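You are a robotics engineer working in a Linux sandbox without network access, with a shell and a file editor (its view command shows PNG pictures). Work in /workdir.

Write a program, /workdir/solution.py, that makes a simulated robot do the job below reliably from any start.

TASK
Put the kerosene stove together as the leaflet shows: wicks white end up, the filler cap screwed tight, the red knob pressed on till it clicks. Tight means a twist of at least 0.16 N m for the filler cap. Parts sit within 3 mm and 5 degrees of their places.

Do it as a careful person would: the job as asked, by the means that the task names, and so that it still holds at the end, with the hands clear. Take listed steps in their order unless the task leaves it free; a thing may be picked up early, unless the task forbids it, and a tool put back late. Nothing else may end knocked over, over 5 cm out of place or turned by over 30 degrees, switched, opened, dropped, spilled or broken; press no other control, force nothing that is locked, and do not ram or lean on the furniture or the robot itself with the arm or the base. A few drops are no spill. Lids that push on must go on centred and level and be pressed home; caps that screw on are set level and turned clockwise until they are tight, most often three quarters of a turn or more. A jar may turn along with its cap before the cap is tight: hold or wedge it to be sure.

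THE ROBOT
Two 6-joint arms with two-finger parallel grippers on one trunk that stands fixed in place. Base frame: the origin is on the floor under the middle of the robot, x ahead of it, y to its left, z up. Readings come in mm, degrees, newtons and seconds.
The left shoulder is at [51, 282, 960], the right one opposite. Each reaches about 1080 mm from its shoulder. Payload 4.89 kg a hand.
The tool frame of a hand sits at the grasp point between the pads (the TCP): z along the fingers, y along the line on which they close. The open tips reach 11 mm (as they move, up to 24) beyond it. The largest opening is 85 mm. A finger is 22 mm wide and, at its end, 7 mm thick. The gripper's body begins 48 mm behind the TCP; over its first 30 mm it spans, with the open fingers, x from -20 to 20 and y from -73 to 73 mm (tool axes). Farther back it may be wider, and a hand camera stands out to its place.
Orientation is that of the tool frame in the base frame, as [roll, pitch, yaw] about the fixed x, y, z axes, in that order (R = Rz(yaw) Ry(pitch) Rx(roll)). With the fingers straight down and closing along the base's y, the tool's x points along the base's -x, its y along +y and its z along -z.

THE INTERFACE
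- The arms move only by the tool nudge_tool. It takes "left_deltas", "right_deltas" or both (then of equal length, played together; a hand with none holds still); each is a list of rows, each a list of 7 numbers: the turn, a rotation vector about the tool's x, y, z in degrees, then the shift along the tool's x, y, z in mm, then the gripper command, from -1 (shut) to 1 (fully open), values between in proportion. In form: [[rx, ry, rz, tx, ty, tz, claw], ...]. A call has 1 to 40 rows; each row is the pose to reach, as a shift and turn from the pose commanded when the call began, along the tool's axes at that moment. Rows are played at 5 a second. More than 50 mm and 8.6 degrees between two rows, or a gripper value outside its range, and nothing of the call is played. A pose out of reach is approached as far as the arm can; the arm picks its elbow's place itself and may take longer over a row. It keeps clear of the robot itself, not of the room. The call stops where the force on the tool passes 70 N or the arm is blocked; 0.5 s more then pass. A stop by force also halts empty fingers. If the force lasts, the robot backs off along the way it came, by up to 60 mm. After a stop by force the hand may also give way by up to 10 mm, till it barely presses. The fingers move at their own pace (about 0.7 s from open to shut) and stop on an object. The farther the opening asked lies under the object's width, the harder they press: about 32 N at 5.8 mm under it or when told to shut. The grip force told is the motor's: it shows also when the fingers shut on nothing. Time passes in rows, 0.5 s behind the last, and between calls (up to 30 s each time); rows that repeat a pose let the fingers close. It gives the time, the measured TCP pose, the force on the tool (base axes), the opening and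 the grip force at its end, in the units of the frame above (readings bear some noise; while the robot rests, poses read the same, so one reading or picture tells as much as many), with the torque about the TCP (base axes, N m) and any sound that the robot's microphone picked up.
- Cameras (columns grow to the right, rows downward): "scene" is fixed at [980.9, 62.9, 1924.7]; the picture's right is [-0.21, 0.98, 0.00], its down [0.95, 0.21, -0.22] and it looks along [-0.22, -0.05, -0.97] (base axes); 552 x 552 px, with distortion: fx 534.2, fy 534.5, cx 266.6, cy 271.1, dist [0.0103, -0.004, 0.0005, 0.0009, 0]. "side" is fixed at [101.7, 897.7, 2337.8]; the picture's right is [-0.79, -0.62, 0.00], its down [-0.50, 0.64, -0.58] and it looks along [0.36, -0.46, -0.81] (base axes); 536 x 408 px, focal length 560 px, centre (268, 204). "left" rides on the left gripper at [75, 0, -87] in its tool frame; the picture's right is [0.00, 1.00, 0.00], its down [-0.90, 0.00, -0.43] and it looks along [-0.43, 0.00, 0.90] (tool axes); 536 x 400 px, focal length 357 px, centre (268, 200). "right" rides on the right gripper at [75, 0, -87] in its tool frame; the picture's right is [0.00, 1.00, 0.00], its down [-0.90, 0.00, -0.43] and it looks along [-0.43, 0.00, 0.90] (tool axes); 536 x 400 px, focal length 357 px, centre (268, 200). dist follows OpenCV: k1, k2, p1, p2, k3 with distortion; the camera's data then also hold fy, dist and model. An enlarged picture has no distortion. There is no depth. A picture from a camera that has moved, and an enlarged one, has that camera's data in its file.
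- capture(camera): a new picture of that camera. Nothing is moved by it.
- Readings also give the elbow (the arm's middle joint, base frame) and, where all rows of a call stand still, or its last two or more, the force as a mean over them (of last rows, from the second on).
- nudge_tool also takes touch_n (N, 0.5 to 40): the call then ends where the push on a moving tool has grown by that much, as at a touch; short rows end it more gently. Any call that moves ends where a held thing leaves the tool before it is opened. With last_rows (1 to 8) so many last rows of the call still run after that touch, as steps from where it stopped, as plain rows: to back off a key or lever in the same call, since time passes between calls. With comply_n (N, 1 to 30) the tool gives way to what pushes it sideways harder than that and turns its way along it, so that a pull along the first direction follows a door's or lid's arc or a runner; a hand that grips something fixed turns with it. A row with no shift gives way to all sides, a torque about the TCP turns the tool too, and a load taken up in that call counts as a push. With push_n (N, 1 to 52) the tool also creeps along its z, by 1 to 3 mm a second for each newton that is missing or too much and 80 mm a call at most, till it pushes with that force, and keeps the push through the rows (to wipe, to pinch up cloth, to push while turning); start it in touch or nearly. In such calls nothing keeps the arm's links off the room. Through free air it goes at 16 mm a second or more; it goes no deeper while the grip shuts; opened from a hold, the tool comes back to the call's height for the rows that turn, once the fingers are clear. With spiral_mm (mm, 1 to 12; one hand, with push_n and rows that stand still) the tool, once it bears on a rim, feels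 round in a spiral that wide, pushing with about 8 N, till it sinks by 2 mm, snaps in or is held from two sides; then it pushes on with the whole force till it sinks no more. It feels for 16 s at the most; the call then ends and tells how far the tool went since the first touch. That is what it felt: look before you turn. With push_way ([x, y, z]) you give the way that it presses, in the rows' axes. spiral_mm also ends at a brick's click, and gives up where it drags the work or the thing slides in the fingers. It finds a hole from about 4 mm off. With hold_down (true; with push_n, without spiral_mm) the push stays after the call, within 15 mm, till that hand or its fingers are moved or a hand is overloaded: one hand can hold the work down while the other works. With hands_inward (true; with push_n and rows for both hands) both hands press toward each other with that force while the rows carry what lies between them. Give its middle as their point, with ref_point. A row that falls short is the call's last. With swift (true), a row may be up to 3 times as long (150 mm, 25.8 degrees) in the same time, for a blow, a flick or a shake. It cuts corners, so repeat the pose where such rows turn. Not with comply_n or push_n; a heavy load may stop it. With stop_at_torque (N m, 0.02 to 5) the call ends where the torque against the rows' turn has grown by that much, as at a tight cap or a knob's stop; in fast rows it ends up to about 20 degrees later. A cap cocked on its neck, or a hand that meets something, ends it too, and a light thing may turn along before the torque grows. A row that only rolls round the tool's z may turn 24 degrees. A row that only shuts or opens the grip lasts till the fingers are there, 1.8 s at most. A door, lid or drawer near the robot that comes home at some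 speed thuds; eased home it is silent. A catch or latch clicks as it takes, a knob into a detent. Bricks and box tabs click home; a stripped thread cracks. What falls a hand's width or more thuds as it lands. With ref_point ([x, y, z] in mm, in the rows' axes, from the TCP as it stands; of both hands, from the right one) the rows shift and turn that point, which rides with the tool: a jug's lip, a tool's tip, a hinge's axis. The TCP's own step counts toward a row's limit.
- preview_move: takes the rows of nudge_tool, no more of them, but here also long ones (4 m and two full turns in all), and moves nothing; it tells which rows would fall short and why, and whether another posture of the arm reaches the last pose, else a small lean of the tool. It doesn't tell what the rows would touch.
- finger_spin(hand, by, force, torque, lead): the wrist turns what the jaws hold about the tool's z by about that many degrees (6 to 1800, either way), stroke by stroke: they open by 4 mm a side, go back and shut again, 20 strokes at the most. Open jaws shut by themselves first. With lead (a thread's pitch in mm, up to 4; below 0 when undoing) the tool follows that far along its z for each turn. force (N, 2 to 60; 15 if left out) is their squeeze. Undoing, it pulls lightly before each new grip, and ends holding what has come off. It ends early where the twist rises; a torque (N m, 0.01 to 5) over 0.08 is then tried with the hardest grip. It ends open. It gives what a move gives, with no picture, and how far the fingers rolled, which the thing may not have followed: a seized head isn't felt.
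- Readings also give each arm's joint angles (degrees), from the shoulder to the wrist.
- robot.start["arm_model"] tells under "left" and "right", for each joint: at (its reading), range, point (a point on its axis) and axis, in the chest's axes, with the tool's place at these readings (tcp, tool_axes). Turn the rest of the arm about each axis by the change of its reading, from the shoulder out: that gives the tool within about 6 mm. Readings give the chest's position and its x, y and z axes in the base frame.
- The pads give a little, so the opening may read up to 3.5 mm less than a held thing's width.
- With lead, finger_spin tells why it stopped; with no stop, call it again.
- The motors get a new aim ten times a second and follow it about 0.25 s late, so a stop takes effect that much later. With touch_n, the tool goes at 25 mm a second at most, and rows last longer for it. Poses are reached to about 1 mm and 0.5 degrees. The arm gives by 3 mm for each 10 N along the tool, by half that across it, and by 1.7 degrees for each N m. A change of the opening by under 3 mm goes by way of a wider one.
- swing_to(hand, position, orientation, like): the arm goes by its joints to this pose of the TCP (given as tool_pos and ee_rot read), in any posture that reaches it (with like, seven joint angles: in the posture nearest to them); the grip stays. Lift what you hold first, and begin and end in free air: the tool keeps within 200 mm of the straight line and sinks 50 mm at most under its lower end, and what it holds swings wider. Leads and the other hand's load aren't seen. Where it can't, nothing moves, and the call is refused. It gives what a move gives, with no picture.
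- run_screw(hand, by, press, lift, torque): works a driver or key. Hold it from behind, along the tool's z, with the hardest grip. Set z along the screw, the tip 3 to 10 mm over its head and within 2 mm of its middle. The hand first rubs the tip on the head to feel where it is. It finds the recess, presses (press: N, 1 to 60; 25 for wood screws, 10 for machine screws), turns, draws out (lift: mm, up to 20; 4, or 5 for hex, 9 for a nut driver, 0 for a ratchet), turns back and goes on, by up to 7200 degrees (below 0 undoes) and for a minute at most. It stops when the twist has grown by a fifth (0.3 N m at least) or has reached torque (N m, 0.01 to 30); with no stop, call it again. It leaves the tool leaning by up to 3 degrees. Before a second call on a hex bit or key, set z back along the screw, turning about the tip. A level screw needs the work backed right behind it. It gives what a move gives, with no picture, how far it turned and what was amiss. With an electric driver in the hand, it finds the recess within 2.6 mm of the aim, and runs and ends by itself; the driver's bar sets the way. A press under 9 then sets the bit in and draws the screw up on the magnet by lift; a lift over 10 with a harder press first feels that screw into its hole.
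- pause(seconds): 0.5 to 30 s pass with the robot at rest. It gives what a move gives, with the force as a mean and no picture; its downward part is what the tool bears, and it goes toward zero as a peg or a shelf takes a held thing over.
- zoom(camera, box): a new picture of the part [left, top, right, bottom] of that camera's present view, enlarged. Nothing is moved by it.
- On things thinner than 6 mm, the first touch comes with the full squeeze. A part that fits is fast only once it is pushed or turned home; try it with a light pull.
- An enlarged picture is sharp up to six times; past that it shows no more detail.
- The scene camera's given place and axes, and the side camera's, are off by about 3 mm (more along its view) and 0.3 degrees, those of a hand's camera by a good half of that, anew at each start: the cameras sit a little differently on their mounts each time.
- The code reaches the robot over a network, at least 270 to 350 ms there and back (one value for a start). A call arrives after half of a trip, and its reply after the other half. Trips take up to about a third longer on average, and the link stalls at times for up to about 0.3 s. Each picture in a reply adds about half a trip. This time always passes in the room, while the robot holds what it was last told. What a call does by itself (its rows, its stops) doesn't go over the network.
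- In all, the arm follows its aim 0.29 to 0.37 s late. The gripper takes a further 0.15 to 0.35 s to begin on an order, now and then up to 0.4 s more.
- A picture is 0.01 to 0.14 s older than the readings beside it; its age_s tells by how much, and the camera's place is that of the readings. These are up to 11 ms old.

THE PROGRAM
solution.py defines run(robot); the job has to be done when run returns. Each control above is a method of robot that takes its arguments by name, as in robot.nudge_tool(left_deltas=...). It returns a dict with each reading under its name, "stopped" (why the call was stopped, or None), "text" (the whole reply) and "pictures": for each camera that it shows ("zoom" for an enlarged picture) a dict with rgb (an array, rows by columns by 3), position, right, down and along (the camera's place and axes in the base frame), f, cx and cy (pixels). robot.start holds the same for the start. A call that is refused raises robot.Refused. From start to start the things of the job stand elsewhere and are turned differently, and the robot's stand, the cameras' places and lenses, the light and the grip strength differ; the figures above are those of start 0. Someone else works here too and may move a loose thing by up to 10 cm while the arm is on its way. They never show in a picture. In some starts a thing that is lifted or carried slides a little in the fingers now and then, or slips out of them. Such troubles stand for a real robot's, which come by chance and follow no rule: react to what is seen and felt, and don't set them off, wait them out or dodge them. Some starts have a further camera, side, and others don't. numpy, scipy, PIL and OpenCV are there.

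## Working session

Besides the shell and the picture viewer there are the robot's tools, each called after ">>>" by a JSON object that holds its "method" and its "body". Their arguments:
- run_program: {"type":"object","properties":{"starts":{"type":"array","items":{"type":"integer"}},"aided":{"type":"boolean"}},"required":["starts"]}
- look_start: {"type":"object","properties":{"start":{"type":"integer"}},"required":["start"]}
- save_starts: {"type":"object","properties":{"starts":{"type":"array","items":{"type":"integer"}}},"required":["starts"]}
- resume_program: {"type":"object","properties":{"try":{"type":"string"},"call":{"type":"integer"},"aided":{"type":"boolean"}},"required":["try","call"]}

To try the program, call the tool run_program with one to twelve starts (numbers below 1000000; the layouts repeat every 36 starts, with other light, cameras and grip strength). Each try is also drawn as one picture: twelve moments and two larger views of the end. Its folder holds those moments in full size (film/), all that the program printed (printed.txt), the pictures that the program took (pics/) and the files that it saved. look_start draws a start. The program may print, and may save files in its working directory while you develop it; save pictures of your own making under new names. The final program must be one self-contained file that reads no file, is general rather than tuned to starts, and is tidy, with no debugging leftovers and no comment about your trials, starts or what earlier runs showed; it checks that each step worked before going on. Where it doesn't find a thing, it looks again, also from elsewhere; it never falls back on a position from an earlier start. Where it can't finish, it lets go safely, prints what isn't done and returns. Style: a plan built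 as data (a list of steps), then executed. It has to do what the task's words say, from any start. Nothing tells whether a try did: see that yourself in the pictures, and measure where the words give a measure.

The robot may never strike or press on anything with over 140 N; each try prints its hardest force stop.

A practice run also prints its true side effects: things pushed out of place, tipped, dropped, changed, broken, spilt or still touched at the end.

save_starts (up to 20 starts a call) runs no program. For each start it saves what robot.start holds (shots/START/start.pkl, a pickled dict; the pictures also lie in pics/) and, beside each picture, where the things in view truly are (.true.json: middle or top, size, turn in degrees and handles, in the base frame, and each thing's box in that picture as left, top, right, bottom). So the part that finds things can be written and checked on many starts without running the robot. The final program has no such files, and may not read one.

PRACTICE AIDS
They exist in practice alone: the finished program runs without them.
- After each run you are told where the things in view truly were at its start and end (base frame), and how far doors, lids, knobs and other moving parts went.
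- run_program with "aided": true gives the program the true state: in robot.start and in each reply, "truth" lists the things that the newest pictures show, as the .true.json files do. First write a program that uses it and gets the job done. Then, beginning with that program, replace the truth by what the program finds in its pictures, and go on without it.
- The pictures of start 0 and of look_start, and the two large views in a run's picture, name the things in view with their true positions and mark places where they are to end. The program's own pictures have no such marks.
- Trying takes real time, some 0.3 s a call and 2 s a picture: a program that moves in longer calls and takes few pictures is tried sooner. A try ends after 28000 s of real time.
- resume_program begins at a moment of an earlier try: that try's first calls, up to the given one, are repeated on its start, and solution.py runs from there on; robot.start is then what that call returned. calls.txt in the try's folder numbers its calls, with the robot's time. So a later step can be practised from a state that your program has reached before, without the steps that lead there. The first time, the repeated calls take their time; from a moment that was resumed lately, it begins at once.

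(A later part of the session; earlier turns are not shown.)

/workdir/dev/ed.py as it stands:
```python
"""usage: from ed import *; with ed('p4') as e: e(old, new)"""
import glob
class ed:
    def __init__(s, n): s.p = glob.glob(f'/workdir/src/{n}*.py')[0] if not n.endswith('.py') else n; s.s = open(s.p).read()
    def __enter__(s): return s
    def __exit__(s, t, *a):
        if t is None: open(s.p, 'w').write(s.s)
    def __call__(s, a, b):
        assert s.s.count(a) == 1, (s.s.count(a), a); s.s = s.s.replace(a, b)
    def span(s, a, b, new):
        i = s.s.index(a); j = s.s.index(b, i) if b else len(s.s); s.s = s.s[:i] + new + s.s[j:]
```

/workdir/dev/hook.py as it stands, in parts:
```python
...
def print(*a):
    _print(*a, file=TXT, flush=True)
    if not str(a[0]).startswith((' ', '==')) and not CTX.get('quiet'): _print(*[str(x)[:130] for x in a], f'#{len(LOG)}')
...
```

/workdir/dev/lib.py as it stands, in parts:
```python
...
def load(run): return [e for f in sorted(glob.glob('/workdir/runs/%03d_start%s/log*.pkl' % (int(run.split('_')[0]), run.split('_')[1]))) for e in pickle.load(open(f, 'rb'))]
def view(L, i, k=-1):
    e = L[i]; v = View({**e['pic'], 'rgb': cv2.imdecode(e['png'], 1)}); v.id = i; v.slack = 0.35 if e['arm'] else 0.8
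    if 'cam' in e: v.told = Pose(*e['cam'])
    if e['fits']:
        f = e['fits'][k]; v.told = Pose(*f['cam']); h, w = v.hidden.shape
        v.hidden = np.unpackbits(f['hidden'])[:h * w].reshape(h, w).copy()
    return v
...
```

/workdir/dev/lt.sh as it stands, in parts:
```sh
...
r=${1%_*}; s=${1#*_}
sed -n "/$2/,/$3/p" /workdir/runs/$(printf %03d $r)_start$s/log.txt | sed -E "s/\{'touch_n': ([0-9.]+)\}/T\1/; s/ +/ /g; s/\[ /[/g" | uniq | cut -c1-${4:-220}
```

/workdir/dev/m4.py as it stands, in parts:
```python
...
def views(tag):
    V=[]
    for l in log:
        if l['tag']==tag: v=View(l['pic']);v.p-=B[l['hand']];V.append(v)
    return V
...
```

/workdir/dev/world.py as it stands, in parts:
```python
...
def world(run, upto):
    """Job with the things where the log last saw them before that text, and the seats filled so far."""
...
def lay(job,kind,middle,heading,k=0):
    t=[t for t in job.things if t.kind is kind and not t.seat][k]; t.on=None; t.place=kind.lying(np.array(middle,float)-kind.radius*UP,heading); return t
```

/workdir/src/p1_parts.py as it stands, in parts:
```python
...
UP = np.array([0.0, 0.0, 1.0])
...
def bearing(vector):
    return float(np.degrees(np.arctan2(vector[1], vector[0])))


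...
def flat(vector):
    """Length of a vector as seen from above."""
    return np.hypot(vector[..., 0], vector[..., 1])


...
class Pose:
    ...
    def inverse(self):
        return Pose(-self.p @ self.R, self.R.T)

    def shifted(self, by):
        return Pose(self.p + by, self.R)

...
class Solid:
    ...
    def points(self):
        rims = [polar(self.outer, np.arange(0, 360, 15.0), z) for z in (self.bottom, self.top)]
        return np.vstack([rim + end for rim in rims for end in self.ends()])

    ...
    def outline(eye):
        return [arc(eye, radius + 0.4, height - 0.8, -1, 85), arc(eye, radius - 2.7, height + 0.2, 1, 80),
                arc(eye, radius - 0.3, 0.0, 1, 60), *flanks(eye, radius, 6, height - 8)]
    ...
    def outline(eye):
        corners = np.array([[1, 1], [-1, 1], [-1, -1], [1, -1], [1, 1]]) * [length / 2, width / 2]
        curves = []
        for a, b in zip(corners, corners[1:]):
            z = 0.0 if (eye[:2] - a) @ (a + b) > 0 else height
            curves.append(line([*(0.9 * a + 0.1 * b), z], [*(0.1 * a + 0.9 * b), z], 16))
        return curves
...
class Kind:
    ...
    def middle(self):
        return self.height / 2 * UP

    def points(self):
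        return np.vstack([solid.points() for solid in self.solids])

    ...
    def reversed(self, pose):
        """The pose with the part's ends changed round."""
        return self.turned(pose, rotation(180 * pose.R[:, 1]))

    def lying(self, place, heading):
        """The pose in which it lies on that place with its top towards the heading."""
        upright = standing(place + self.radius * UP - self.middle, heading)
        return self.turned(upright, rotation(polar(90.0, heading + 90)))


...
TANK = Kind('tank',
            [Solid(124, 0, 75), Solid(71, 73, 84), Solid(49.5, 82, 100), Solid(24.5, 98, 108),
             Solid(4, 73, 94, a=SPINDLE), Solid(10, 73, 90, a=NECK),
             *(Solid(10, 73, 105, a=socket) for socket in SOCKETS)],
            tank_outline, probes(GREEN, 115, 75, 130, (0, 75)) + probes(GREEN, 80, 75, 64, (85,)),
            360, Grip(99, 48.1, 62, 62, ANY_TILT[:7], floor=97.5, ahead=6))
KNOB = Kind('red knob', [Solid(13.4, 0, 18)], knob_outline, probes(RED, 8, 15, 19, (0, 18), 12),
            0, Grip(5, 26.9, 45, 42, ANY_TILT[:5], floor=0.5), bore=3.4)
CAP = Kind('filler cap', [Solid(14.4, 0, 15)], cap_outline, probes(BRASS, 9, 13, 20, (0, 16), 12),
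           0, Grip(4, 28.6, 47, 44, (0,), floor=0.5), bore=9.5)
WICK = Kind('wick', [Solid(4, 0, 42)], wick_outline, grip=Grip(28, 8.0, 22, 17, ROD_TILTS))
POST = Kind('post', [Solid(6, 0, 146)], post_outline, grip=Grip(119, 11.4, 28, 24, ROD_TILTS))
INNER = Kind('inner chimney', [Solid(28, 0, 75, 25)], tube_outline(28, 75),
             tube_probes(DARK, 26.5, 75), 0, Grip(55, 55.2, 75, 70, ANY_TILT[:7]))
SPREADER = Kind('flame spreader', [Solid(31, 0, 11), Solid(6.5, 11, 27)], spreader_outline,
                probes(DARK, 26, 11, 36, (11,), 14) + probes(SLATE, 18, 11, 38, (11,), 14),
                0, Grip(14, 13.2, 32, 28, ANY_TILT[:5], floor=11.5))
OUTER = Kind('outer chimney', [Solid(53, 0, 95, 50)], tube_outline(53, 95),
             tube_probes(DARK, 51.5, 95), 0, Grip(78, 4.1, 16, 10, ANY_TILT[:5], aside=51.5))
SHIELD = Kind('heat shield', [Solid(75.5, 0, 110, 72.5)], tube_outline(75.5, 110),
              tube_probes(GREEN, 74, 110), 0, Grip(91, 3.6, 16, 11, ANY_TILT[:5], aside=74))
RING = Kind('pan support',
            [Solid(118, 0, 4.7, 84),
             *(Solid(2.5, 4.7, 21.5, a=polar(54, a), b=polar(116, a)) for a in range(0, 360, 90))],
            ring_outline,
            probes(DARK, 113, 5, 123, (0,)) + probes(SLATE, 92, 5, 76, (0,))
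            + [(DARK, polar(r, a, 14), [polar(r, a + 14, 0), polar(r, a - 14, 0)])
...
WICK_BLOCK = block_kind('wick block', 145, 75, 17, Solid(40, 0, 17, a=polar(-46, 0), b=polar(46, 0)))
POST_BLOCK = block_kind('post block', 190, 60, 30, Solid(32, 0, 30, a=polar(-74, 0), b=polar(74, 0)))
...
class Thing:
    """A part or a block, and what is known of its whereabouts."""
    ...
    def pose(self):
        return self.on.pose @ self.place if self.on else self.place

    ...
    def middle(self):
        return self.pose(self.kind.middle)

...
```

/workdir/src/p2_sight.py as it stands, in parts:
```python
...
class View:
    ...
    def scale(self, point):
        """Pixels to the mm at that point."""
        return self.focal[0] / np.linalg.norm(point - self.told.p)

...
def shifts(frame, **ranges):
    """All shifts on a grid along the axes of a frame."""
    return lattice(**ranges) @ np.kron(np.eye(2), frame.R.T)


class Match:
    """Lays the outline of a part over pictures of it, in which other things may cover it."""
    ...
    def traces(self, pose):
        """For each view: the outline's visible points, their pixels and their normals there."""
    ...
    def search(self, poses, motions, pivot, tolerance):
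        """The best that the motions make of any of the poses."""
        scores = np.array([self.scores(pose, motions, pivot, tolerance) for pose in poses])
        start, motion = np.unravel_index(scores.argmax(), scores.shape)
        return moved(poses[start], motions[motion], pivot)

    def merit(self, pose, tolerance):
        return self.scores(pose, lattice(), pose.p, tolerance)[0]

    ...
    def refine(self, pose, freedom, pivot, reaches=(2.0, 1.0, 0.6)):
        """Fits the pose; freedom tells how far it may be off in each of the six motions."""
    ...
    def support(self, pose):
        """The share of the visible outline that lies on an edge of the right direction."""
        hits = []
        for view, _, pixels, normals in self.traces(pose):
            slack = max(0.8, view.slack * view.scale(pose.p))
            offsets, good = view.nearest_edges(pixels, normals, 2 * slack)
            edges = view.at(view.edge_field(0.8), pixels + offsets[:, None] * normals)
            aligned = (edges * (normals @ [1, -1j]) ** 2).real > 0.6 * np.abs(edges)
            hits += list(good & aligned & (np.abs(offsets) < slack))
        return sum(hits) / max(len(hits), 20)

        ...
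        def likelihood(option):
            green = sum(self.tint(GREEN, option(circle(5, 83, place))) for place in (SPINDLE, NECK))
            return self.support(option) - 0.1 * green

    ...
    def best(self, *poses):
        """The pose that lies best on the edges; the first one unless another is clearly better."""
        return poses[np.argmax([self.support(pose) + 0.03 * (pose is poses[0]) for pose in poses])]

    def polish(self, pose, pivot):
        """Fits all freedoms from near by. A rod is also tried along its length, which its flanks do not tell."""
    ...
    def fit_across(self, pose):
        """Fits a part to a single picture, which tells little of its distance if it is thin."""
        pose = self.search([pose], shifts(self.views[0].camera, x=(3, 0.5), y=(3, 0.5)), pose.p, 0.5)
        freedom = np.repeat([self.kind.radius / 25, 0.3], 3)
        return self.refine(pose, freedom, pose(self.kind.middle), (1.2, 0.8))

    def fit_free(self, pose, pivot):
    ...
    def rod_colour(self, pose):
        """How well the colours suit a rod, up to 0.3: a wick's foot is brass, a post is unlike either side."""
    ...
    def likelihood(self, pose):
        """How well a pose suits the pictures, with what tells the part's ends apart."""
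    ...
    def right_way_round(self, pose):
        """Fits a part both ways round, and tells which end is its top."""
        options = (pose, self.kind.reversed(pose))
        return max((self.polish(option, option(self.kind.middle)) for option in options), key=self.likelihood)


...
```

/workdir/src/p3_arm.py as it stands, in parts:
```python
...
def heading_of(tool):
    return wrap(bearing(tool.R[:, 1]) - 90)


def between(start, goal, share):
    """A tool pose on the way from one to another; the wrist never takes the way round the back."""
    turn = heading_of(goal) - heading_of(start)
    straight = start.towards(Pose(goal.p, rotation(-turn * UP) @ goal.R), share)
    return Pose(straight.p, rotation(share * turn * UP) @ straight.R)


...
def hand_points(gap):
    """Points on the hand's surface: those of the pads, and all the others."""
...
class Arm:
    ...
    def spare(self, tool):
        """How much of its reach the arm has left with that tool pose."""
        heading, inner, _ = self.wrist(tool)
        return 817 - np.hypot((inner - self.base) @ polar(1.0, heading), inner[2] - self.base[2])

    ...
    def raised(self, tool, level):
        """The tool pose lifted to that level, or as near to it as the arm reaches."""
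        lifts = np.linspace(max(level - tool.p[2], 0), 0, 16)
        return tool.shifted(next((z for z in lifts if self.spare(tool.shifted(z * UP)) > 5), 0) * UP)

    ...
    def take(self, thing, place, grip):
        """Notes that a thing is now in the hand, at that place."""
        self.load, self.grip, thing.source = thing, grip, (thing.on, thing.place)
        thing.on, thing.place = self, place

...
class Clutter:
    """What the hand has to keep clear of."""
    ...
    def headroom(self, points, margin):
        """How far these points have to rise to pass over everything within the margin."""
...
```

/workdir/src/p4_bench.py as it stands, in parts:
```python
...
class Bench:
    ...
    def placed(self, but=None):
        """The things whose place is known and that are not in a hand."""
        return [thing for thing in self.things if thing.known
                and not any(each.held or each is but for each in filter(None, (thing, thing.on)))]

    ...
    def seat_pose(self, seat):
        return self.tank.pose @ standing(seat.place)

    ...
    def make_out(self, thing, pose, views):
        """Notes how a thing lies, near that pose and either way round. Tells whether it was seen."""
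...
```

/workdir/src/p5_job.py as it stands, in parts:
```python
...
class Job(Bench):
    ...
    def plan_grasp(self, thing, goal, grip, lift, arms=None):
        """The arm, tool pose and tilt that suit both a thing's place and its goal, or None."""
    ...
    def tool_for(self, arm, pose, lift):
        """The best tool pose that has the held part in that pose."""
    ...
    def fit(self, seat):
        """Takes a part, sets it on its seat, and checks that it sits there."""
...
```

```bash
cd /workdir && for s in 3 6 9 12 15 18; do echo "--- $s"; grep -v -E '^(  |==|END)' runs/045_start$s/log.txt | sed -E 's/^[a-z0-9 ]+: the (.*) slipped out.*/slip/; s/ +/ /g' | grep -v '^slip' | cut -c1-125 | uniq -c | sed -E 's/^ +1 //' ; done
```

```text
--- 3
DROP wick row 2
found wick on wick block [ 723 -360 765] lean 0 to -31 
DROP flame spreader row 0
DROP post row 0
found post on post block [685 267 817] lean 0 to -25 
DROP post row 2
found post on None [740 162 745] lean 91 to -107 
put on None [905.1 156.3 746.0 lean 90.0 yaw -135.6]
put post 4 in: the left hand does not reach high enough
put on None [904.8 154.2 746.3 lean 89.5 yaw 64.8]
put post 4 in: the left hand does not reach high enough
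put on None [904.6 153.5 746.2 lean 89.5 yaw 64.9]
put post 4 in: the left hand does not reach high enough
put on None [904.4 151.8 745.8 lean 89.5 yaw 64.7]
put post 4 in: the left hand does not reach high enough
put on None [903.0 149.4 746.3 lean 90.0 yaw 72.3]
put post 4 in: the left hand does not reach high enough
put on None [902.5 149.7 746.0 lean 89.9 yaw 83.0]
put post 4 in: the left hand does not reach high enough
put on None [902.7 149.1 746.3 lean 90.0 yaw 66.2]
put post 4 in: the left hand does not reach high enough
put on None [902.5 148.2 745.9 lean 89.7 yaw 110.1]
put post 4 in: the left hand does not reach high enough
put on None [901.2 148.5 746.0 lean 89.8 yaw 93.1]
put post 4 in: the left hand does not reach high enough
put on None [901.4 147.3 745.9 lean 89.9 yaw 61.9]
put post 4 in: the left hand does not reach high enough
put on None [901.6 146.8 745.9 lean 89.6 yaw 69.7]
put post 4 in: the left hand does not reach high enough
put on None [902.3 145.8 745.4 lean 90.2 yaw 57.1]
put post 4 in: the left hand does not reach high enough
FAILED put post 4 in
put on None [902.7 145.2 745.8 lean 90.1 yaw 53.1]
--- 6
DROP red knob row 1
DROP filler cap row 1
screw the filler cap on: the filler cap is not found
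FAILED screw the filler cap on
DROP wick row 0
found wick on None [ 741 -204 760] lean 91 to 52 
DROP wick row 1
found wick on wick block [ 740 -183 765] lean 0 to 108 
set the inner chimney on: the inner chimney is not where it was expected
DROP flame spreader row 1
DROP post row 3
found post on None [823 240 746] lean 90 to -63 
DROP post row 0
found post on None [802 374 748] lean 88 to -77 
put post 3 in: the post is not where it was expected
found post on None [821 239 747] lean 88 to -65 
put post 3 in: the post is not where it was expected
found post on None [802 374 749] lean 88 to -77 
put post 3 in: the post is not where it was expected
found post on None [802 374 747] lean 89 to -77 
put post 3 in: the post is not where it was expected
found post on None [802 374 748] lean 89 to -77 
put post 3 in: the post is not where it was expected
found post on None [802 375 746] lean 90 to 103 
put post 3 in: the post is not where it was expected
found post on None [823 240 746] lean 90 to -63 
put post 3 in: the post is not where it was expected
found post on None [823 240 746] lean 90 to -63 
put post 3 in: the post is not where it was expected
found post on None [823 240 747] lean 90 to -63 
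put post 3 in: the post is not where it was expected
found post on None [822 240 747] lean 90 to -63 
put post 3 in: the post is not where it was expected
FAILED put post 3 in
--- 9
DROP red knob row 1
DROP wick row 2
found wick on wick block [716 -79 765] lean 8 to -167 
DROP wick row 3
found wick on None [ 725 -119 761] lean 91 to 8 
put on None [682.5 -53.3 744.0 lean 90.0 yaw -135.6]
DROP inner chimney row 1
set the inner chimney on: the inner chimney is not found
FAILED set the inner chimney on
DROP flame spreader row 3
set the flame spreader on: the flame spreader meets nothing to stand on
put on None [777.4 -279.7 740.0 lean 0.0 yaw 0.0]
set the flame spreader on: the flame spreader meets nothing to stand on
put on None [776.6 -279.7 740.0 lean 0.0 yaw 0.0]
set the flame spreader on: the flame spreader meets nothing to stand on
put on None [776.3 -279.2 740.0 lean 0.0 yaw 0.0]
set the flame spreader on: the flame spreader meets nothing to stand on
put on None [776.0 -279.4 740.0 lean 0.0 yaw 0.0]
set the flame spreader on: the flame spreader meets nothing to stand on
put on None [776.5 -279.1 740.0 lean 0.0 yaw 0.0]
set the flame spreader on: the flame spreader meets nothing to stand on
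put on None [776.4 -279.7 740.0 lean 0.0 yaw 0.0]
set the flame spreader on: the flame spreader meets nothing to stand on
put on None [776.3 -279.7 740.0 lean 0.0 yaw 0.0]
set the flame spreader on: the flame spreader meets nothing to stand on
put on None [777.3 -280.2 740.0 lean 0.0 yaw 0.0]
set the flame spreader on: the flame spreader meets nothing to stand on
put on None [778.2 -279.3 740.0 lean 0.0 yaw 0.0]
set the flame spreader on: the flame spreader meets nothing to stand on
put on None [778.7 -278.8 740.0 lean 0.0 yaw 0.0]
set the flame spreader on: the flame spreader meets nothing to stand on
FAILED set the flame spreader on
put on None [779.7 -278.6 740.0 lean 0.0 yaw 0.0]
--- 12
DROP wick row 1
found wick on None [ 628 -146 744] lean 87 to -97 
DROP wick row 2
found wick on None [ 752 -147 744] lean 88 to -102 
put on None [714.7 -377.5 744.0 lean 90.0 yaw -135.6]
DROP flame spreader row 0
DROP post row 3
found post on post block [666 332 817] lean 1 to 23 
--- 15
DROP red knob row 1
DROP filler cap row 3
DROP wick row 2
found wick on wick block [ 656 -164 765] lean 1 to 43 
DROP wick row 2
put wick 3 in: the wick is not found
FAILED put wick 3 in
DROP wick row 0
found wick on wick block [ 646 -235 765] lean 9 to 165 
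DROP inner chimney row 2
put on None [937.8 -380.9 740.0 lean 0.0 yaw 0.0]
found tank on None [757 44 794] lean 0 to 0 
found post on post block [686 457 817] lean 0 to -3 
DROP pan support row 1
lay the pan support on: the fingers met something above the pan support
--- 18
DROP wick row 1
found wick on wick block [ 741 -251 765] lean 1 to 22 
DROP wick row 3
found wick on wick block [ 778 -256 765] lean 0 to -39 
DROP wick row 2
found wick on wick block [ 770 -327 765] lean 2 to -34 
DROP wick row 0
found wick on wick block [ 764 -363 765] lean 1 to -10 
DROP inner chimney row 3
DROP heat shield row 2
```

```bash
cd /workdir && f() { sed -E "s/\{'touch_n': ([0-9.]+)\}/T\1/; s/ +/ /g; s/\[ /[/g" | cut -c1-130; }; grep -m2 -B9 'high enough' runs/045_start3/log.txt | f | tail -10; echo; grep -B5 'post is not where' runs/045_start6/log.txt | f | head -48; echo; grep -n 'see tank' runs/045_start15/log.txt | awk '$5+0<0.6' | f | tail -8
```

```text
 600l t1443 n36 [790.8 219.9 817.4] F[-0.2 0.8 0.5] g27.7/0 T4 
 see post [230] 0.80/66 [904.6 153.5 746.2 lean 89.5 yaw 64.9]
 see pan support [230] 0.76/68 [899.9 358.7 740.0 lean 0.0 yaw 9.4]
 602l t1447 n12 [790.6 219.9 768.4] F[0.3 -0.2 1.1] g27.7/0 T4 
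 603l t1449 n6 [790.6 220. 765.9] F[-0.7 -0.3 0.4] g27.7/0 T2 TOUCH@5
 604l t1450 n2 [790.6 220.1 765.9] F[0.1 -0.6 -0.1] g27.7/0 
 605l t1452 n2 [790.4 219.8 766.4] F[-0.4 -1.3 1.5] g12.3/33 
 GRASP post left head -30 tilt 33 gap 12.3 hold [-100.4 0. 87.9]
 606l t1455 n6 [790.2 220. 798.3] F[0.7 0.1 -0.1] g12.3/33 T12 
put post 4 in: the left hand does not reach high enough

 see post [414, 415, 416] 0.45/174 [785.2 445.0 751.2 lean 102.7 yaw -59.9]
 see ends [414, 415, 416] 0.40/30 [785.2 445.0 751.2 lean 102.7 yaw -59.9]
 see post [414, 415, 416] 0.45/174 [785.2 445.0 751.2 lean 102.7 yaw -59.9]
 see ends [414, 415, 416] 0.40/30 [785.2 445.0 751.2 lean 102.7 yaw -59.9]
 see post [414, 415, 416] 0.52/182 [785.4 445.7 746.8 lean 88.3 yaw 97.9]
put post 3 in: the post is not where it was expected
--
 see post [440, 441, 442] 0.63/94 [790.5 308.1 742.9 lean 91.3 yaw -167.8]
 see ends [440, 441, 442] 0.52/27 [790.5 308.1 742.9 lean 91.3 yaw -167.8]
 see post [440, 441, 442] 0.49/88 [791.3 307.8 746.3 lean 93.8 yaw 120.8]
 see ends [440, 441, 442] 0.52/27 [791.3 307.8 746.3 lean 93.8 yaw 120.8]
 see post [440, 441, 442] 0.53/96 [789.9 305.6 745.4 lean 88.9 yaw -82.9]
put post 3 in: the post is not where it was expected
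--
 see post [463, 464, 465] 0.48/174 [785.1 444.7 753.0 lean 106.3 yaw 89.0]
 see ends [463, 464, 465] 0.33/30 [785.1 444.7 753.0 lean 106.3 yaw 89.0]
 see post [463, 464, 465] 0.41/174 [789.5 445.2 755.5 lean 112.2 yaw 113.3]
 see ends [463, 464, 465] 0.37/30 [789.5 445.2 755.5 lean 112.2 yaw 113.3]
 see post [463, 464, 465] 0.36/182 [785.3 445.4 749.5 lean 90.0 yaw -166.7]
put post 3 in: the post is not where it was expected
--
 see post [486, 487, 488] 0.34/150 [787.7 445.5 753.7 lean 101.8 yaw 165.4]
 see ends [486, 487, 488] 0.28/29 [787.7 445.5 753.7 lean 101.8 yaw 165.4]
 see post [486, 487, 488] 0.32/148 [786.9 445.4 755.4 lean 100.8 yaw 169.0]
 see ends [486, 487, 488] 0.17/29 [786.9 445.4 755.4 lean 100.8 yaw 169.0]
 see post [486, 487, 488] 0.60/182 [785.6 445.8 747.4 lean 88.4 yaw 83.3]
put post 3 in: the post is not where it was expected
--
 see post [509, 510, 511] 0.39/170 [787.8 444.2 756.1 lean 114.2 yaw 92.6]
 see ends [509, 510, 511] 0.40/30 [787.8 444.2 756.1 lean 114.2 yaw 92.6]
 see post [509, 510, 511] 0.36/146 [787.6 444.8 753.8 lean 105.7 yaw 138.3]
 see ends [509, 510, 511] 0.34/29 [787.6 444.8 753.8 lean 105.7 yaw 138.3]
 see post [509, 510, 511] 0.54/182 [785.9 446.8 744.3 lean 87.5 yaw -93.6]
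put post 3 in: the post is not where it was expected
--
 see post [535] 0.64/66 [790.1 307.1 746.1 lean 88.9 yaw 96.3]
 see tank [535] 0.79/39 [815.9 8.3 740.0 lean 0.0 yaw -179.5]
 see pan support [535] 0.83/117 [932.1 375.3 740.0 lean 0.0 yaw 88.5]
 1044l t2393 n29 [843.4 199.9 816.4] F[-0.4 -0.8 0.3] g28.4/0 T4 
 see post [536] 0.29/66 [793.5 307.6 745.7 lean 88.9 yaw 95.8]
put post 3 in: the post is not where it was expected
--
 see post [560] 0.70/66 [790.4 306.8 746.5 lean 89.1 yaw 90.2]
 see tank [560] 0.69/39 [815.9 8.5 740.0 lean 0.0 yaw -179.6]
 see pan support [560] 0.82/117 [932.4 375.4 740.0 lean 0.0 yaw 88.4]
 1083l t2508 n29 [843.4 200.3 815.5] F[-0.3 0.2 0.3] g27.9/0 T4 
 see post [561] 0.41/66 [793.7 307.9 746.4 lean 89.1 yaw 88.6]
put post 3 in: the post is not where it was expected

2136: see tank [369] 0.00/0 [758.1 44.5 740.0 lean 0.0 yaw 141.1]
2146: see tank [371] 0.00/0 [757.9 44.4 740.0 lean 0.0 yaw 141.1]
2166: see tank [375] 0.57/223 [756.7 44.5 740.0 lean 0.0 yaw 141.0]
2181: see tank [382] 0.57/222 [756.6 44.5 740.0 lean 0.0 yaw 140.9]
2198: see tank [389] 0.30/6 [757.6 44.4 739.9 lean 0.0 yaw 141.2]
2207: see tank [391] 0.00/0 [758.1 44.3 740.0 lean 0.0 yaw 141.2]
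2217: see tank [392] 0.50/14 [758.0 44.9 740.0 lean 0.0 yaw 141.2]
2218: see tank [393] 0.50/10 [757.6 44.4 740.0 lean 0.0 yaw 141.2]
```

```bash
cd /workdir && python dev/lv.py 45_6 "[414,415,416,440,441,442,535,536,561]" 3 0.8 raw; n=$(grep -n 'found tank' runs/045_start15/log.txt | cut -d: -f1); sed -n "$((n-22)),${n}p" runs/045_start15/log.txt | grep -v '^   [0-9]' | cut -c1-110
```

```text
(960, 1287, 3)
   see tank [345] 0.48/267 [756.7 45.0 740.0 lean 0.0 yaw 140.9]
   see pan support [346] 0.87/218 [894.1 407.9 740.0 lean 0.0 yaw 20.6]
   see wick block [347] 0.95/42 [669.7 -186.6 740.0 lean 0.0 yaw 84.0]
   see post block [348] 1.00/37 [683.6 438.0 740.0 lean 0.0 yaw 86.5]
   survey tank [[763, 42]]
   see tank [349] 0.47/317 [758.4 44.2 740.0 lean 0.0 yaw 143.4]
   see tank [349] 0.47/330 [756.7 44.9 740.0 lean 0.0 yaw 140.9]
   see tank [349] 0.47/317 [758.4 44.2 740.0 lean 0.0 yaw 143.4]
   see tank [350, 351, 352] 0.14/398 [805.8 26.9 740.0 lean 0.0 yaw 125.6]
   see tank [350, 351, 352] 0.16/474 [799.3 28.3 740.0 lean 0.0 yaw 121.8]
   see tank [350, 351, 352] 0.14/398 [805.8 26.9 740.0 lean 0.0 yaw 125.6]
   see tank [353, 354, 355] 0.79/419 [757.8 44.3 740.0 lean 0.0 yaw 141.0]
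found tank on None [757  44 794] lean 0 to 0 
```

View /tmp/v.png

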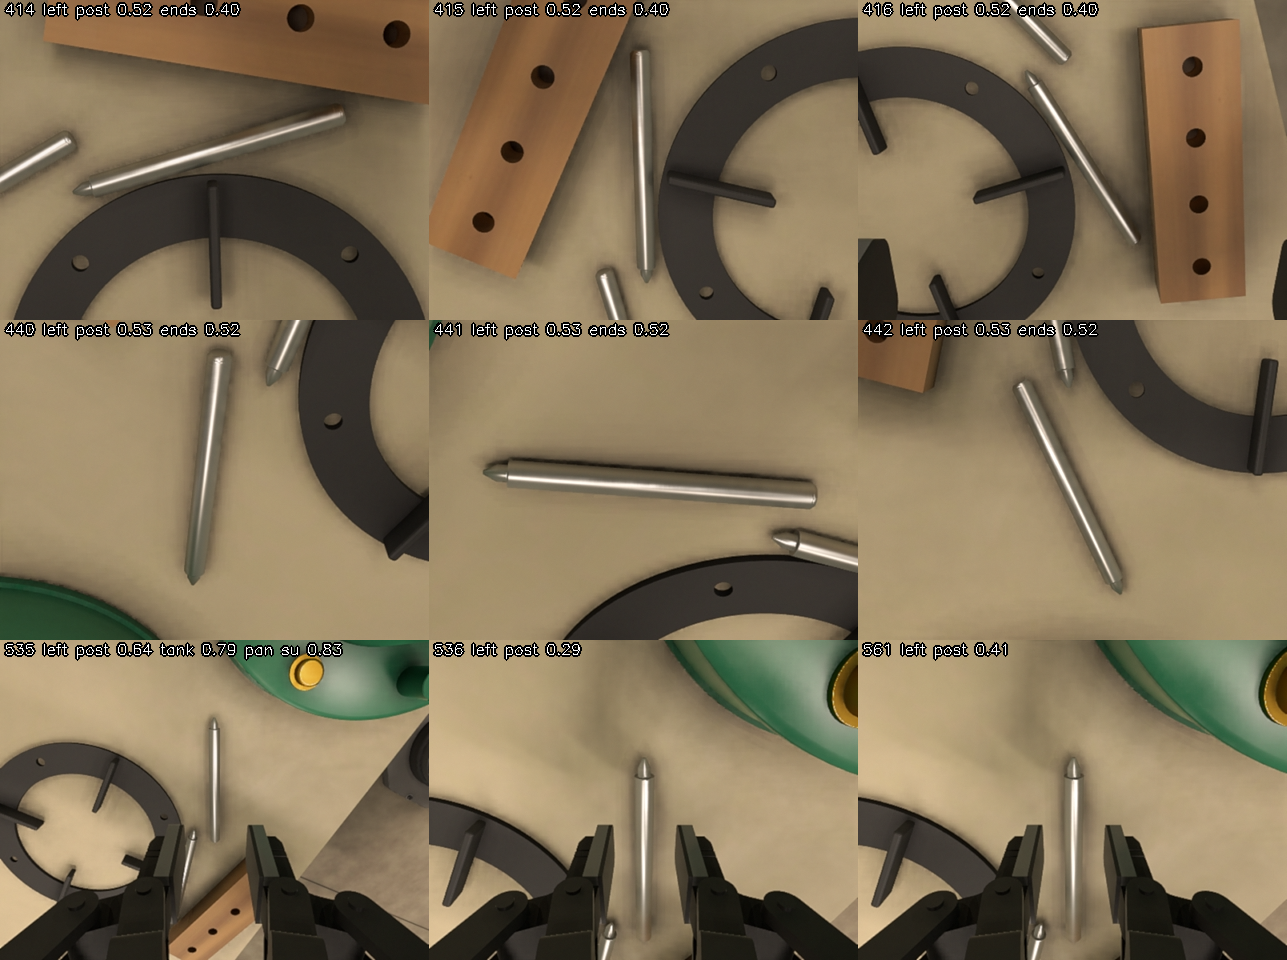

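```bash
cd /workdir/dev && cat > t_post.py <<'EOF'
from lib import *
KINDS={k.name:k for k in (TANK,KNOB,CAP,WICK,POST,INNER,SPREADER,OUTER,SHIELD,RING,WICK_BLOCK,POST_BLOCK)}
def cases(run,kind='post'):
    L=load(run); seen=set()
    for i,e in enumerate(L):
        F=[f for f in e['fits'] if f['kind']==kind and f['views'][0]==i]
        if F and Pose(F[0]['p'],F[0]['R']).lean>20 or (F and len(F[0]['views'])==3 and len(F)>3):
            V=[view(L,j) for j in F[0]['views']]; first=Pose(F[0]['p'],F[0]['R']); last=Pose(F[-1]['p'],F[-1]['R'])
            O=[Thing(KINDS[n],Pose(p,R)) for n,p,R in e['things']]
            O=[o for o in O if not (o.kind.name==kind and o.pose.lean>20 and flat(o.middle-last(o.kind.middle))<25) and flat(o.pose.p-last.p)<400]
            yield i,V,O,first,last
def sup(m,pose,slack):
    old=[v.slack for v in m.views]
    for v in m.views: v.slack=slack
    s=m.support(pose)
    for v,o in zip(m.views,old): v.slack=o
    return s
if __name__=='__main__':
  for run in ('45_6','45_3'):
    for i,V,O,first,last in cases(run):
        if run=='45_3' and i>260: break
        m=Match(POST,V,O); mid=last(POST.middle)
        true=[POST.lying(np.array([802,375,740.]),-77),POST.lying(np.array([823,241,740.]),-63)]
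        t=min(true,key=lambda t:flat(t(POST.middle)-mid)); ok=flat(t(POST.middle)-mid)<8
        E=Match(Kind('ends',POST.solids,post_ends),V,O)
        print(run,i,len(V),'T' if ok or run=='45_3' else 'F',mid.round(),round(last.lean),[round(sup(m,last,s),2) for s in (.35,.8,1.3,2)],'col',round(m.rod_colour(last),2),'ends',round(sup(E,last,1.3),2),'merit',round(m.merit(last,0.4),2),'| true',[round(sup(m,t,s),2) for s in (.35,1.3)] if ok else '')
EOF
python t_post.py | sed 's/np.float64(\([^)]*\))/\1/g'
```

```text
45_6 371 3 T [823. 240. 745.] 91 [0.43, 0.53, 0.66, 0.64] col 0.3 ends 0.4 merit 0.57 | true [0.41, 0.82]
45_6 374 3 F [706.  67. 745.] 91 [0.07, 0.1, 0.15, 0.21] col 0.05 ends 0.03 merit 0.09 | true 
45_6 377 3 F [751. 374. 767.] 89 [0.77, 0.84, 0.86, 0.86] col 0.02 ends 0.65 merit 0.62 | true 
45_6 389 3 T [823. 241. 747.] 90 [0.8, 0.83, 0.85, 0.63] col 0.3 ends 0.5 merit 0.67 | true [0.49, 0.76]
45_6 411 3 T [802. 375. 749.] 88 [0.63, 0.69, 0.75, 0.6] col 0.3 ends 0.32 merit 0.55 | true [0.41, 0.76]
45_6 414 3 T [802. 375. 749.] 88 [0.52, 0.71, 0.79, 0.68] col 0.3 ends 0.47 merit 0.51 | true [0.42, 0.85]
45_6 434 3 T [806. 375. 750.] 94 [0.6, 0.66, 0.72, 0.76] col 0.29 ends 0.37 merit 0.57 | true [0.47, 0.75]
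45_6 437 3 T [821. 240. 747.] 88 [0.37, 0.47, 0.47, 0.51] col 0.3 ends 0.5 merit 0.49 | true [0.55, 0.82]
45_6 440 3 T [822. 240. 747.] 89 [0.32, 0.45, 0.48, 0.6] col 0.3 ends 0.53 merit 0.52 | true [0.44, 0.83]
45_6 460 3 T [802. 375. 749.] 88 [0.61, 0.66, 0.75, 0.58] col 0.3 ends 0.34 merit 0.55 | true [0.45, 0.74]
45_6 463 3 T [802. 374. 749.] 90 [0.36, 0.74, 0.81, 0.74] col 0.3 ends 0.42 merit 0.52 | true [0.41, 0.84]
45_6 483 3 T [802. 375. 748.] 89 [0.66, 0.72, 0.77, 0.57] col 0.3 ends 0.32 merit 0.57 | true [0.52, 0.76]
45_6 486 3 T [802. 375. 749.] 88 [0.6, 0.71, 0.81, 0.7] col 0.3 ends 0.5 merit 0.55 | true [0.42, 0.82]
45_6 506 3 T [802. 375. 748.] 89 [0.62, 0.69, 0.76, 0.57] col 0.3 ends 0.37 merit 0.55 | true [0.37, 0.76]
45_6 509 3 T [802. 376. 747.] 88 [0.53, 0.64, 0.74, 0.72] col 0.3 ends 0.37 merit 0.49 | true [0.38, 0.82]
45_6 529 3 T [802. 376. 747.] 90 [0.63, 0.71, 0.66, 0.65] col 0.3 ends 0.26 merit 0.54 | true [0.45, 0.69]
45_6 532 3 T [823. 241. 747.] 90 [0.75, 0.89, 0.9, 0.71] col 0.3 ends 0.6 merit 0.65 | true [0.43, 0.83]
45_6 535 1 T [823. 242. 748.] 89 [0.64, 0.64, 0.68, 0.55] col 0.3 ends 0.2 merit 0.54 | true [0.64, 0.67]
45_6 536 1 T [826. 242. 747.] 89 [0.29, 0.42, 0.59, 0.65] col 0.21 ends 0.45 merit 0.62 | true [0.24, 0.68]
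45_6 554 3 T [823. 241. 747.] 90 [0.8, 0.84, 0.84, 0.64] col 0.3 ends 0.47 merit 0.65 | true [0.56, 0.81]
45_6 557 3 T [823. 241. 747.] 90 [0.7, 0.86, 0.9, 0.7] col 0.3 ends 0.57 merit 0.6 | true [0.41, 0.84]
45_6 560 1 T [823. 242. 748.] 89 [0.7, 0.7, 0.71, 0.48] col 0.3 ends 0.2 merit 0.55 | true [0.68, 0.76]
45_6 561 1 T [826. 243. 747.] 89 [0.41, 0.44, 0.55, 0.73] col 0.21 ends 0.35 merit 0.62 | true [0.47, 0.74]
45_6 579 3 T [823. 241. 747.] 90 [0.82, 0.87, 0.87, 0.67] col 0.3 ends 0.57 merit 0.66 | true [0.49, 0.79]
45_6 582 3 T [823. 241. 747.] 90 [0.82, 0.88, 0.91, 0.73] col 0.3 ends 0.53 merit 0.64 | true [0.41, 0.84]
45_6 585 1 T [823. 242. 748.] 89 [0.71, 0.71, 0.71, 0.45] col 0.3 ends 0.3 merit 0.62 | true [0.55, 0.7]
45_6 586 1 T [826. 242. 747.] 89 [0.42, 0.44, 0.53, 0.7] col 0.2 ends 0.4 merit 0.61 | true [0.44, 0.7]
45_6 604 3 T [823. 241. 747.] 90 [0.76, 0.87, 0.87, 0.7] col 0.3 ends 0.57 merit 0.67 | true [0.45, 0.79]
45_6 607 3 T [823. 241. 747.] 90 [0.83, 0.89, 0.91, 0.75] col 0.3 ends 0.6 merit 0.65 | true [0.49, 0.84]
45_6 610 1 T [823. 242. 747.] 89 [0.64, 0.64, 0.68, 0.59] col 0.3 ends 0.15 merit 0.56 | true [0.62, 0.74]
45_6 611 1 T [826. 242. 747.] 89 [0.41, 0.5, 0.58, 0.79] col 0.2 ends 0.35 merit 0.62 | true [0.47, 0.77]
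45_6 629 3 T [823. 241. 747.] 90 [0.79, 0.86, 0.85, 0.7] col 0.3 ends 0.5 merit 0.66 | true [0.55, 0.8]
45_6 632 3 T [823. 241. 747.] 90 [0.74, 0.87, 0.9, 0.72] col 0.3 ends 0.6 merit 0.65 | true [0.45, 0.87]
45_6 635 1 T [823. 242. 748.] 90 [0.64, 0.65, 0.67, 0.53] col 0.3 ends 0.25 merit 0.56 | true [0.58, 0.71]
45_6 636 1 T [826. 243. 747.] 91 [0.3, 0.36, 0.52, 0.61] col 0.19 ends 0.3 merit 0.54 | true [0.41, 0.71]
45_3 193 3 T [709. 263. 754.] 100 [0.8, 0.8, 0.8, 0.8] col 0.05 ends 0.55 merit 0.66 | true 
45_3 196 3 T [711. 264. 761.] 96 [0.75, 0.75, 0.8, 0.9] col 0.05 ends 0.8 merit 0.76 | true 
45_3 199 3 T [741. 163. 745.] 91 [0.78, 0.82, 0.86, 0.54] col 0.3 ends 0.55 merit 0.66 | true 
45_3 209 3 T [741. 163. 747.] 89 [0.7, 0.86, 0.87, 0.59] col 0.3 ends 0.61 merit 0.66 | true 
45_3 212 1 T [744. 163. 747.] 89 [0.58, 0.58, 0.71, 0.76] col 0.25 ends 0.15 merit 0.63 | true 
45_3 213 1 T [741. 163. 747.] 89 [0.8, 0.8, 0.8, 0.62] col 0.3 ends 0.45 merit 0.72 | true 
45_3 214 1 T [842. 192. 982.] 89 [0.76, 0.84, 0.73, 0.78] col 0.3 ends 0.15 merit 0.79 | true 
45_3 215 3 T [842. 191. 747.] 90 [0.78, 0.91, 0.9, 0.92] col 0.3 ends 0.85 merit 0.75 | true 
45_3 218 1 T [842. 192. 746.] 89 [0.74, 0.74, 1.0, 1.0] col 0.3 ends 0.4 merit 0.82 | true 
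45_3 219 1 T [842. 191. 747.] 90 [0.88, 0.88, 0.82, 0.86] col 0.3 ends 0.5 merit 0.6 | true 
45_3 220 1 T [842. 192. 981.] 89 [0.88, 0.92, 0.8, 0.73] col 0.1 ends 0.7 merit 0.72 | true 
45_3 226 3 T [841. 190. 746.] 90 [0.77, 0.87, 0.93, 0.93] col 0.3 ends 0.89 merit 0.7 | true 
45_3 229 1 T [841. 190. 746.] 89 [0.82, 0.82, 0.89, 1.0] col 0.3 ends 0.4 merit 0.79 | true 
45_3 230 1 T [841. 190. 747.] 90 [0.8, 0.82, 0.8, 0.86] col 0.3 ends 0.6 merit 0.65 | true 
45_3 231 1 T [841. 190. 983.] 90 [0.87, 0.91, 0.83, 0.75] col 0.13 ends 0.65 merit 0.71 | true 
45_3 237 3 T [842. 189. 746.] 90 [0.79, 0.87, 0.91, 0.92] col 0.3 ends 0.81 merit 0.72 | true 
45_3 240 1 T [842. 189. 746.] 89 [0.8, 0.8, 1.0, 0.92] col 0.3 ends 0.4 merit 0.8 | true 
45_3 241 1 T [841. 189. 746.] 90 [0.85, 0.86, 0.83, 0.91] col 0.3 ends 0.5 merit 0.65 | true 
45_3 242 1 T [841. 188. 983.] 90 [0.88, 0.81, 0.77, 0.58] col 0.06 ends 0.7 merit 0.69 | true 
45_3 248 3 T [840. 187. 746.] 90 [0.76, 0.86, 0.91, 0.93] col 0.3 ends 0.83 merit 0.7 | true 
45_3 251 1 T [840. 187. 746.] 90 [0.74, 0.74, 1.0, 0.97] col 0.3 ends 0.4 merit 0.82 | true 
45_3 252 1 T [840. 187. 746.] 90 [0.77, 0.79, 0.8, 0.83] col 0.3 ends 0.8 merit 0.65 | true 
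45_3 253 1 T [841. 186. 981.] 90 [0.9, 0.81, 0.71, 0.56] col 0.13 ends 0.7 merit 0.71 | true 
45_3 259 3 T [840. 187. 746.] 90 [0.77, 0.86, 0.88, 0.89] col 0.3 ends 0.74 merit 0.7 | true 
```

```bash
cd /workdir && cat > /tmp/e7.py <<'EOF'
import sys; sys.path.insert(0,'/workdir/dev')
from ed import *
with ed('p2') as e:
    e("""        hits = []
        for view, _, pixels, normals in self.traces(pose):
            slack = max(0.8, view.slack * view.scale(pose.p))
""", """        # A fallen post mirrors the table, which blurs its outline.
        hits, blur = [], 1.3 if self.kind is POST and pose.lean > 55 else 0
        for view, _, pixels, normals in self.traces(pose):
            slack = max(0.8, max(view.slack, blur) * view.scale(pose.p))
""")
    e("""        pose = self.search([pose], shifts(self.views[0].camera, x=(3, 0.5), y=(3, 0.5)), pose.p, 0.5)
        freedom = np.repeat([self.kind.radius / 25, 0.3], 3)
        return self.refine(pose, freedom, pose(self.kind.middle), (1.2, 0.8))
""", """        fit = self.search([pose], shifts(self.views[0].camera, x=(3, 0.5), y=(3, 0.5)), pose.p, 0.5)
        freedom = np.repeat([self.kind.radius / 25, 0.3], 3)
        return self.best(self.refine(fit, freedom, fit(self.kind.middle), (1.2, 0.8)), pose)
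""")
    e("""        options = (pose, self.kind.reversed(pose))
        return max((self.polish(option, option(self.kind.middle)) for option in options), key=self.likelihood)
""", """        options = [pose, self.kind.reversed(pose)]
        return max([self.polish(each, each(self.kind.middle)) for each in options] + options, key=self.likelihood)
""")
EOF
python /tmp/e7.py; cd dev; cat > t_post2.py <<'EOF'
from t_post import *
import types
class B(Bench):
    def __init__(s,O): s.things=O
for run in sys.argv[1:]:
    for i,V,O,first,last in cases(run):
        if len(V)<3 or (run=='45_3' and i>240): continue
        t=Thing(POST,first); ok=B(O).make_out(t,first,V); m=Match(POST,V,O); P=t.pose; Q=POST.reversed(P); Q=max([Q,m.polish(Q,Q(POST.middle))],key=m.likelihood)
        E=Match(Kind('ends',POST.solids,post_ends),V,O)
        print(run,i,ok,t.middle.round(),round(P.lean),round(bearing(P.R[:,2])),f'{m.support(P):.2f} margin {m.likelihood(P)-m.likelihood(Q):.2f} ends',*(f'{sup(E,P,s)-sup(E,Q,s):.2f}' for s in (.35,.8)),f'merit {E.merit(P,.4)-E.merit(Q,.4):.2f}',flush=True)
EOF
python t_post2.py 45_6 > /tmp/a.txt & python t_post2.py 45_3 > /tmp/b.txt; wait; cat /tmp/a.txt /tmp/b.txt
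```

```text
45_6 371 False [841. 247. 746.] 90 102 0.24 margin 0.13 ends 0.08 0.13 merit 0.41
45_6 374 False [725.  48. 746.] 90 30 0.13 margin -0.16 ends -0.08 0.01 merit 0.18
45_6 377 False [776. 370. 746.] 90 67 0.20 margin 0.03 ends 0.03 0.07 merit -0.03
45_6 389 False [843. 248. 746.] 90 102 0.19 margin 0.00 ends -0.00 0.07 merit 0.36
45_6 411 False [821. 373. 746.] 90 88 0.27 margin 0.07 ends 0.05 0.13 merit 0.21
45_6 414 True [802. 375. 748.] 90 -77 0.85 margin 0.17 ends 0.13 0.18 merit 0.18
45_6 434 False [820. 371. 746.] 90 89 0.22 margin 0.04 ends 0.03 0.03 merit 0.12
45_6 437 True [821. 240. 746.] 91 -66 0.70 margin 0.52 ends 0.38 0.45 merit 0.43
45_6 440 False [809. 235. 746.] 90 -76 0.32 margin 0.15 ends 0.09 0.18 merit 0.25
45_6 460 False [820. 373. 746.] 90 88 0.25 margin 0.10 ends 0.05 0.08 merit 0.24
45_6 463 True [802. 375. 748.] 90 -77 0.81 margin 0.35 ends 0.24 0.21 merit 0.20
45_6 483 False [820. 375. 746.] 90 89 0.27 margin 0.10 ends 0.08 0.11 merit 0.11
45_6 486 True [802. 375. 750.] 89 -77 0.77 margin 0.25 ends 0.16 0.21 merit 0.21
45_6 506 False [820. 370. 746.] 90 89 0.24 margin -0.20 ends -0.13 -0.13 merit -0.05
45_6 509 True [802. 374. 750.] 89 -77 0.82 margin 0.33 ends 0.18 0.32 merit 0.24
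45_6 529 True [804. 375. 746.] 90 -76 0.67 margin 0.13 ends 0.10 0.05 merit -0.02
45_6 532 True [823. 241. 747.] 90 -64 0.90 margin 0.34 ends 0.25 0.24 merit 0.38
45_6 554 True [823. 241. 747.] 90 -63 0.84 margin 0.43 ends 0.38 0.29 merit 0.48
45_6 557 True [824. 242. 746.] 90 -62 0.80 margin 0.35 ends 0.22 0.32 merit 0.34
45_6 579 True [823. 241. 747.] 90 -63 0.86 margin 0.50 ends 0.41 0.36 merit 0.52
45_6 582 True [823. 241. 747.] 90 -64 0.92 margin 0.45 ends 0.34 0.36 merit 0.38
45_6 604 False [842. 247. 746.] 90 103 0.20 margin -0.08 ends -0.06 0.05 merit 0.09
45_6 607 True [824. 241. 745.] 91 -63 0.89 margin 0.46 ends 0.31 0.42 merit 0.36
45_6 629 False [842. 247. 746.] 90 105 0.14 margin -0.01 ends 0.03 0.06 merit -0.07
45_6 632 True [823. 241. 746.] 90 -63 0.89 margin 0.50 ends 0.46 0.36 merit 0.44
45_3 193 False [735. 259. 746.] 90 68 0.28 margin -0.00 ends 0.03 0.03 merit 0.08
45_3 196 False [737. 260. 746.] 90 69 0.27 margin 0.03 ends 0.03 0.03 merit 0.03
45_3 199 False [759. 153. 746.] 90 56 0.19 margin 0.23 ends 0.18 0.24 merit 0.22
45_3 209 True [741. 163. 747.] 89 -107 0.87 margin 0.64 ends 0.47 0.55 merit 0.54
45_3 215 True [842. 191. 747.] 90 150 0.90 margin 0.45 ends 0.32 0.53 merit 0.37
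45_3 226 True [841. 190. 746.] 90 150 0.93 margin 0.36 ends 0.21 0.48 merit 0.41
45_3 237 True [842. 189. 746.] 89 149 0.91 margin 0.49 ends 0.36 0.48 merit 0.41
```

```bash
cd /workdir/dev && sed -i 's/t=Thing(POST,first); ok=B(O).make_out(t,first,V)/t=Thing(POST,last); ok=B(O).make_out(t,last,V)/' t_post2.py;  python t_post2.py 45_6 > /tmp/a.txt & python t_post2.py 45_3 > /tmp/b.txt; wait; cat /tmp/a.txt /tmp/b.txt
```

```text
45_6 371 True [823. 241. 747.] 90 -64 0.88 margin 0.35 ends 0.28 0.31 merit 0.51
45_6 374 False [706.  67. 745.] 91 44 0.15 margin -0.04 ends -0.02 -0.02 merit 0.03
45_6 377 False [751. 374. 767.] 89 77 0.86 margin 0.74 ends 0.57 0.61 merit 0.46
45_6 389 True [823. 241. 747.] 90 -63 0.85 margin 0.63 ends 0.51 0.42 merit 0.48
45_6 411 True [802. 375. 749.] 88 -77 0.75 margin 0.18 ends 0.08 0.13 merit 0.18
45_6 414 True [802. 375. 748.] 90 -77 0.85 margin 0.18 ends 0.13 0.18 merit 0.18
45_6 434 True [802. 374. 749.] 88 -77 0.73 margin 0.12 ends 0.08 0.11 merit 0.04
45_6 437 True [823. 241. 747.] 90 -63 0.86 margin 0.40 ends 0.34 0.16 merit 0.45
45_6 440 True [823. 241. 747.] 90 -63 0.93 margin 0.55 ends 0.42 0.33 merit 0.36
45_6 460 True [802. 375. 749.] 88 -77 0.75 margin 0.15 ends 0.05 0.05 merit 0.12
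45_6 463 True [802. 374. 749.] 90 -77 0.79 margin 0.24 ends 0.13 0.24 merit 0.19
45_6 483 True [802. 374. 748.] 89 -77 0.78 margin 0.22 ends 0.13 0.11 merit 0.15
45_6 486 True [802. 375. 749.] 88 -77 0.81 margin 0.33 ends 0.21 0.29 merit 0.20
45_6 506 True [802. 375. 748.] 89 -77 0.76 margin 0.25 ends 0.16 0.16 merit 0.11
45_6 509 True [802. 374. 750.] 89 -77 0.81 margin 0.30 ends 0.16 0.32 merit 0.23
45_6 529 True [802. 376. 747.] 90 103 0.66 margin 0.01 ends 0.06 0.04 merit -0.06
45_6 532 True [823. 241. 747.] 90 -63 0.90 margin 0.48 ends 0.33 0.41 merit 0.36
45_6 554 True [823. 241. 747.] 90 -63 0.84 margin 0.44 ends 0.38 0.26 merit 0.47
45_6 557 True [823. 241. 747.] 90 -64 0.90 margin 0.40 ends 0.32 0.21 merit 0.36
45_6 579 True [823. 241. 747.] 90 -63 0.87 margin 0.44 ends 0.35 0.36 merit 0.44
45_6 582 True [823. 241. 747.] 90 -64 0.92 margin 0.45 ends 0.34 0.36 merit 0.37
45_6 604 True [823. 241. 747.] 90 -63 0.87 margin 0.45 ends 0.34 0.30 merit 0.51
45_6 607 True [823. 241. 747.] 90 -63 0.91 margin 0.54 ends 0.46 0.30 merit 0.39
45_6 629 True [823. 241. 747.] 90 -63 0.85 margin 0.45 ends 0.37 0.32 merit 0.49
45_6 632 True [823. 241. 747.] 90 -63 0.90 margin 0.56 ends 0.49 0.34 merit 0.40
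45_3 193 False [709. 263. 754.] 100 82 0.80 margin 1.01 ends 0.55 0.55 merit 0.41
45_3 196 False [711. 264. 761.] 96 81 0.80 margin 0.77 ends 0.50 0.50 merit 0.26
45_3 199 True [741. 163. 746.] 90 -107 0.84 margin 0.53 ends 0.39 0.42 merit 0.44
45_3 209 True [741. 163. 747.] 89 -107 0.87 margin 0.64 ends 0.47 0.53 merit 0.52
45_3 215 True [842. 191. 747.] 90 150 0.90 margin 0.45 ends 0.32 0.53 merit 0.35
45_3 226 True [841. 190. 746.] 90 150 0.93 margin 0.40 ends 0.27 0.39 merit 0.33
45_3 237 True [842. 189. 746.] 89 149 0.91 margin 0.49 ends 0.36 0.48 merit 0.41
```

```bash
cd /workdir/dev && cat > /tmp/t.py <<'EOF'
import sys; sys.path.insert(0,'/workdir/dev')
from t_w import *
job,seat=world('45_3','high enough'); kind=POST; t=lay(job,kind,(841,190,746),150); goal=job.seat_pose(seat); print(goal.p)
arm,tool,tilt=job.plan_grasp(t,goal,kind.grip,goal.p[2]+50-746); print(arm.name,tool.p,heading_of(tool),tilt)
arm.take(t,tool.inverse()@t.pose,kind.grip); arm.pose=arm.aim=tool.shifted(32*UP)
g=job.tool_for(arm,goal,42).shifted(42*UP); print(g.p,heading_of(g),180-g.lean,[round(arm.spare(g.shifted(z*UP))) for z in (0,50,100,150)])
C=Clutter(job.placed()); pts=np.vstack([*hand_points(12),t.place(kind.points())])
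way=[between(arm.aim,g,s) for s in np.linspace(0,1,14)]; level=max(p.p[2]+C.headroom(p(pts),120) for p in way); print(level)
for p in way:
    r=arm.raised(p,level); print(r.p.round(),round(heading_of(r)),round(180-r.lean),round(arm.spare(r)),round(C.headroom(r(pts),6)),(r@t.place).p.round())
EOF
python /tmp/t.py
```

```text
[906.2  -48.18 815.3 ]
left [789.84 219.54 767.32] -30.00000000000003 -57
[904.9  -26.9  989.37] 93.5 56.999999999999986 [44, 34, 21, 5]
1110.071477893961
[ 790.  220. 1110.] -30 33 207 -331 [ 904.  153. 1089.]
[ 799.  201. 1110.] -21 26 169 -315 [ 919.  156. 1073.]
[ 808.  182. 1110.] -11 19 126 -300 [ 928.  158. 1058.]
[ 816.  163. 1110.] -2 12 80 -286 [ 932.  160. 1043.]
[ 825.  144. 1110.] 8 5 34 -273 [ 931.  159. 1030.]
[ 834.  125. 1078.] 18 2 8 -125 [926. 154. 986.]
[843. 106. 991.] 27 9 8 8 [918. 144. 888.]
[852.  87. 902.] 36 15 8 100 [909. 129. 789.]
[861.  68. 916.] 46 22 -11 85 [901. 109. 795.]
[869.  49. 931.] 55 29 -20 37 [894.  84. 804.]
[878.  30. 946.] 65 36 -17 20 [890.  54. 814.]
[887.  11. 960.] 74 43 -3 114 [890.  22. 827.]
[ 896.   -8. 1029.] 84 50 7 45 [896. -13. 895.]
[ 905.  -27. 1110.] 94 57 15 -119 [906. -48. 978.]
```

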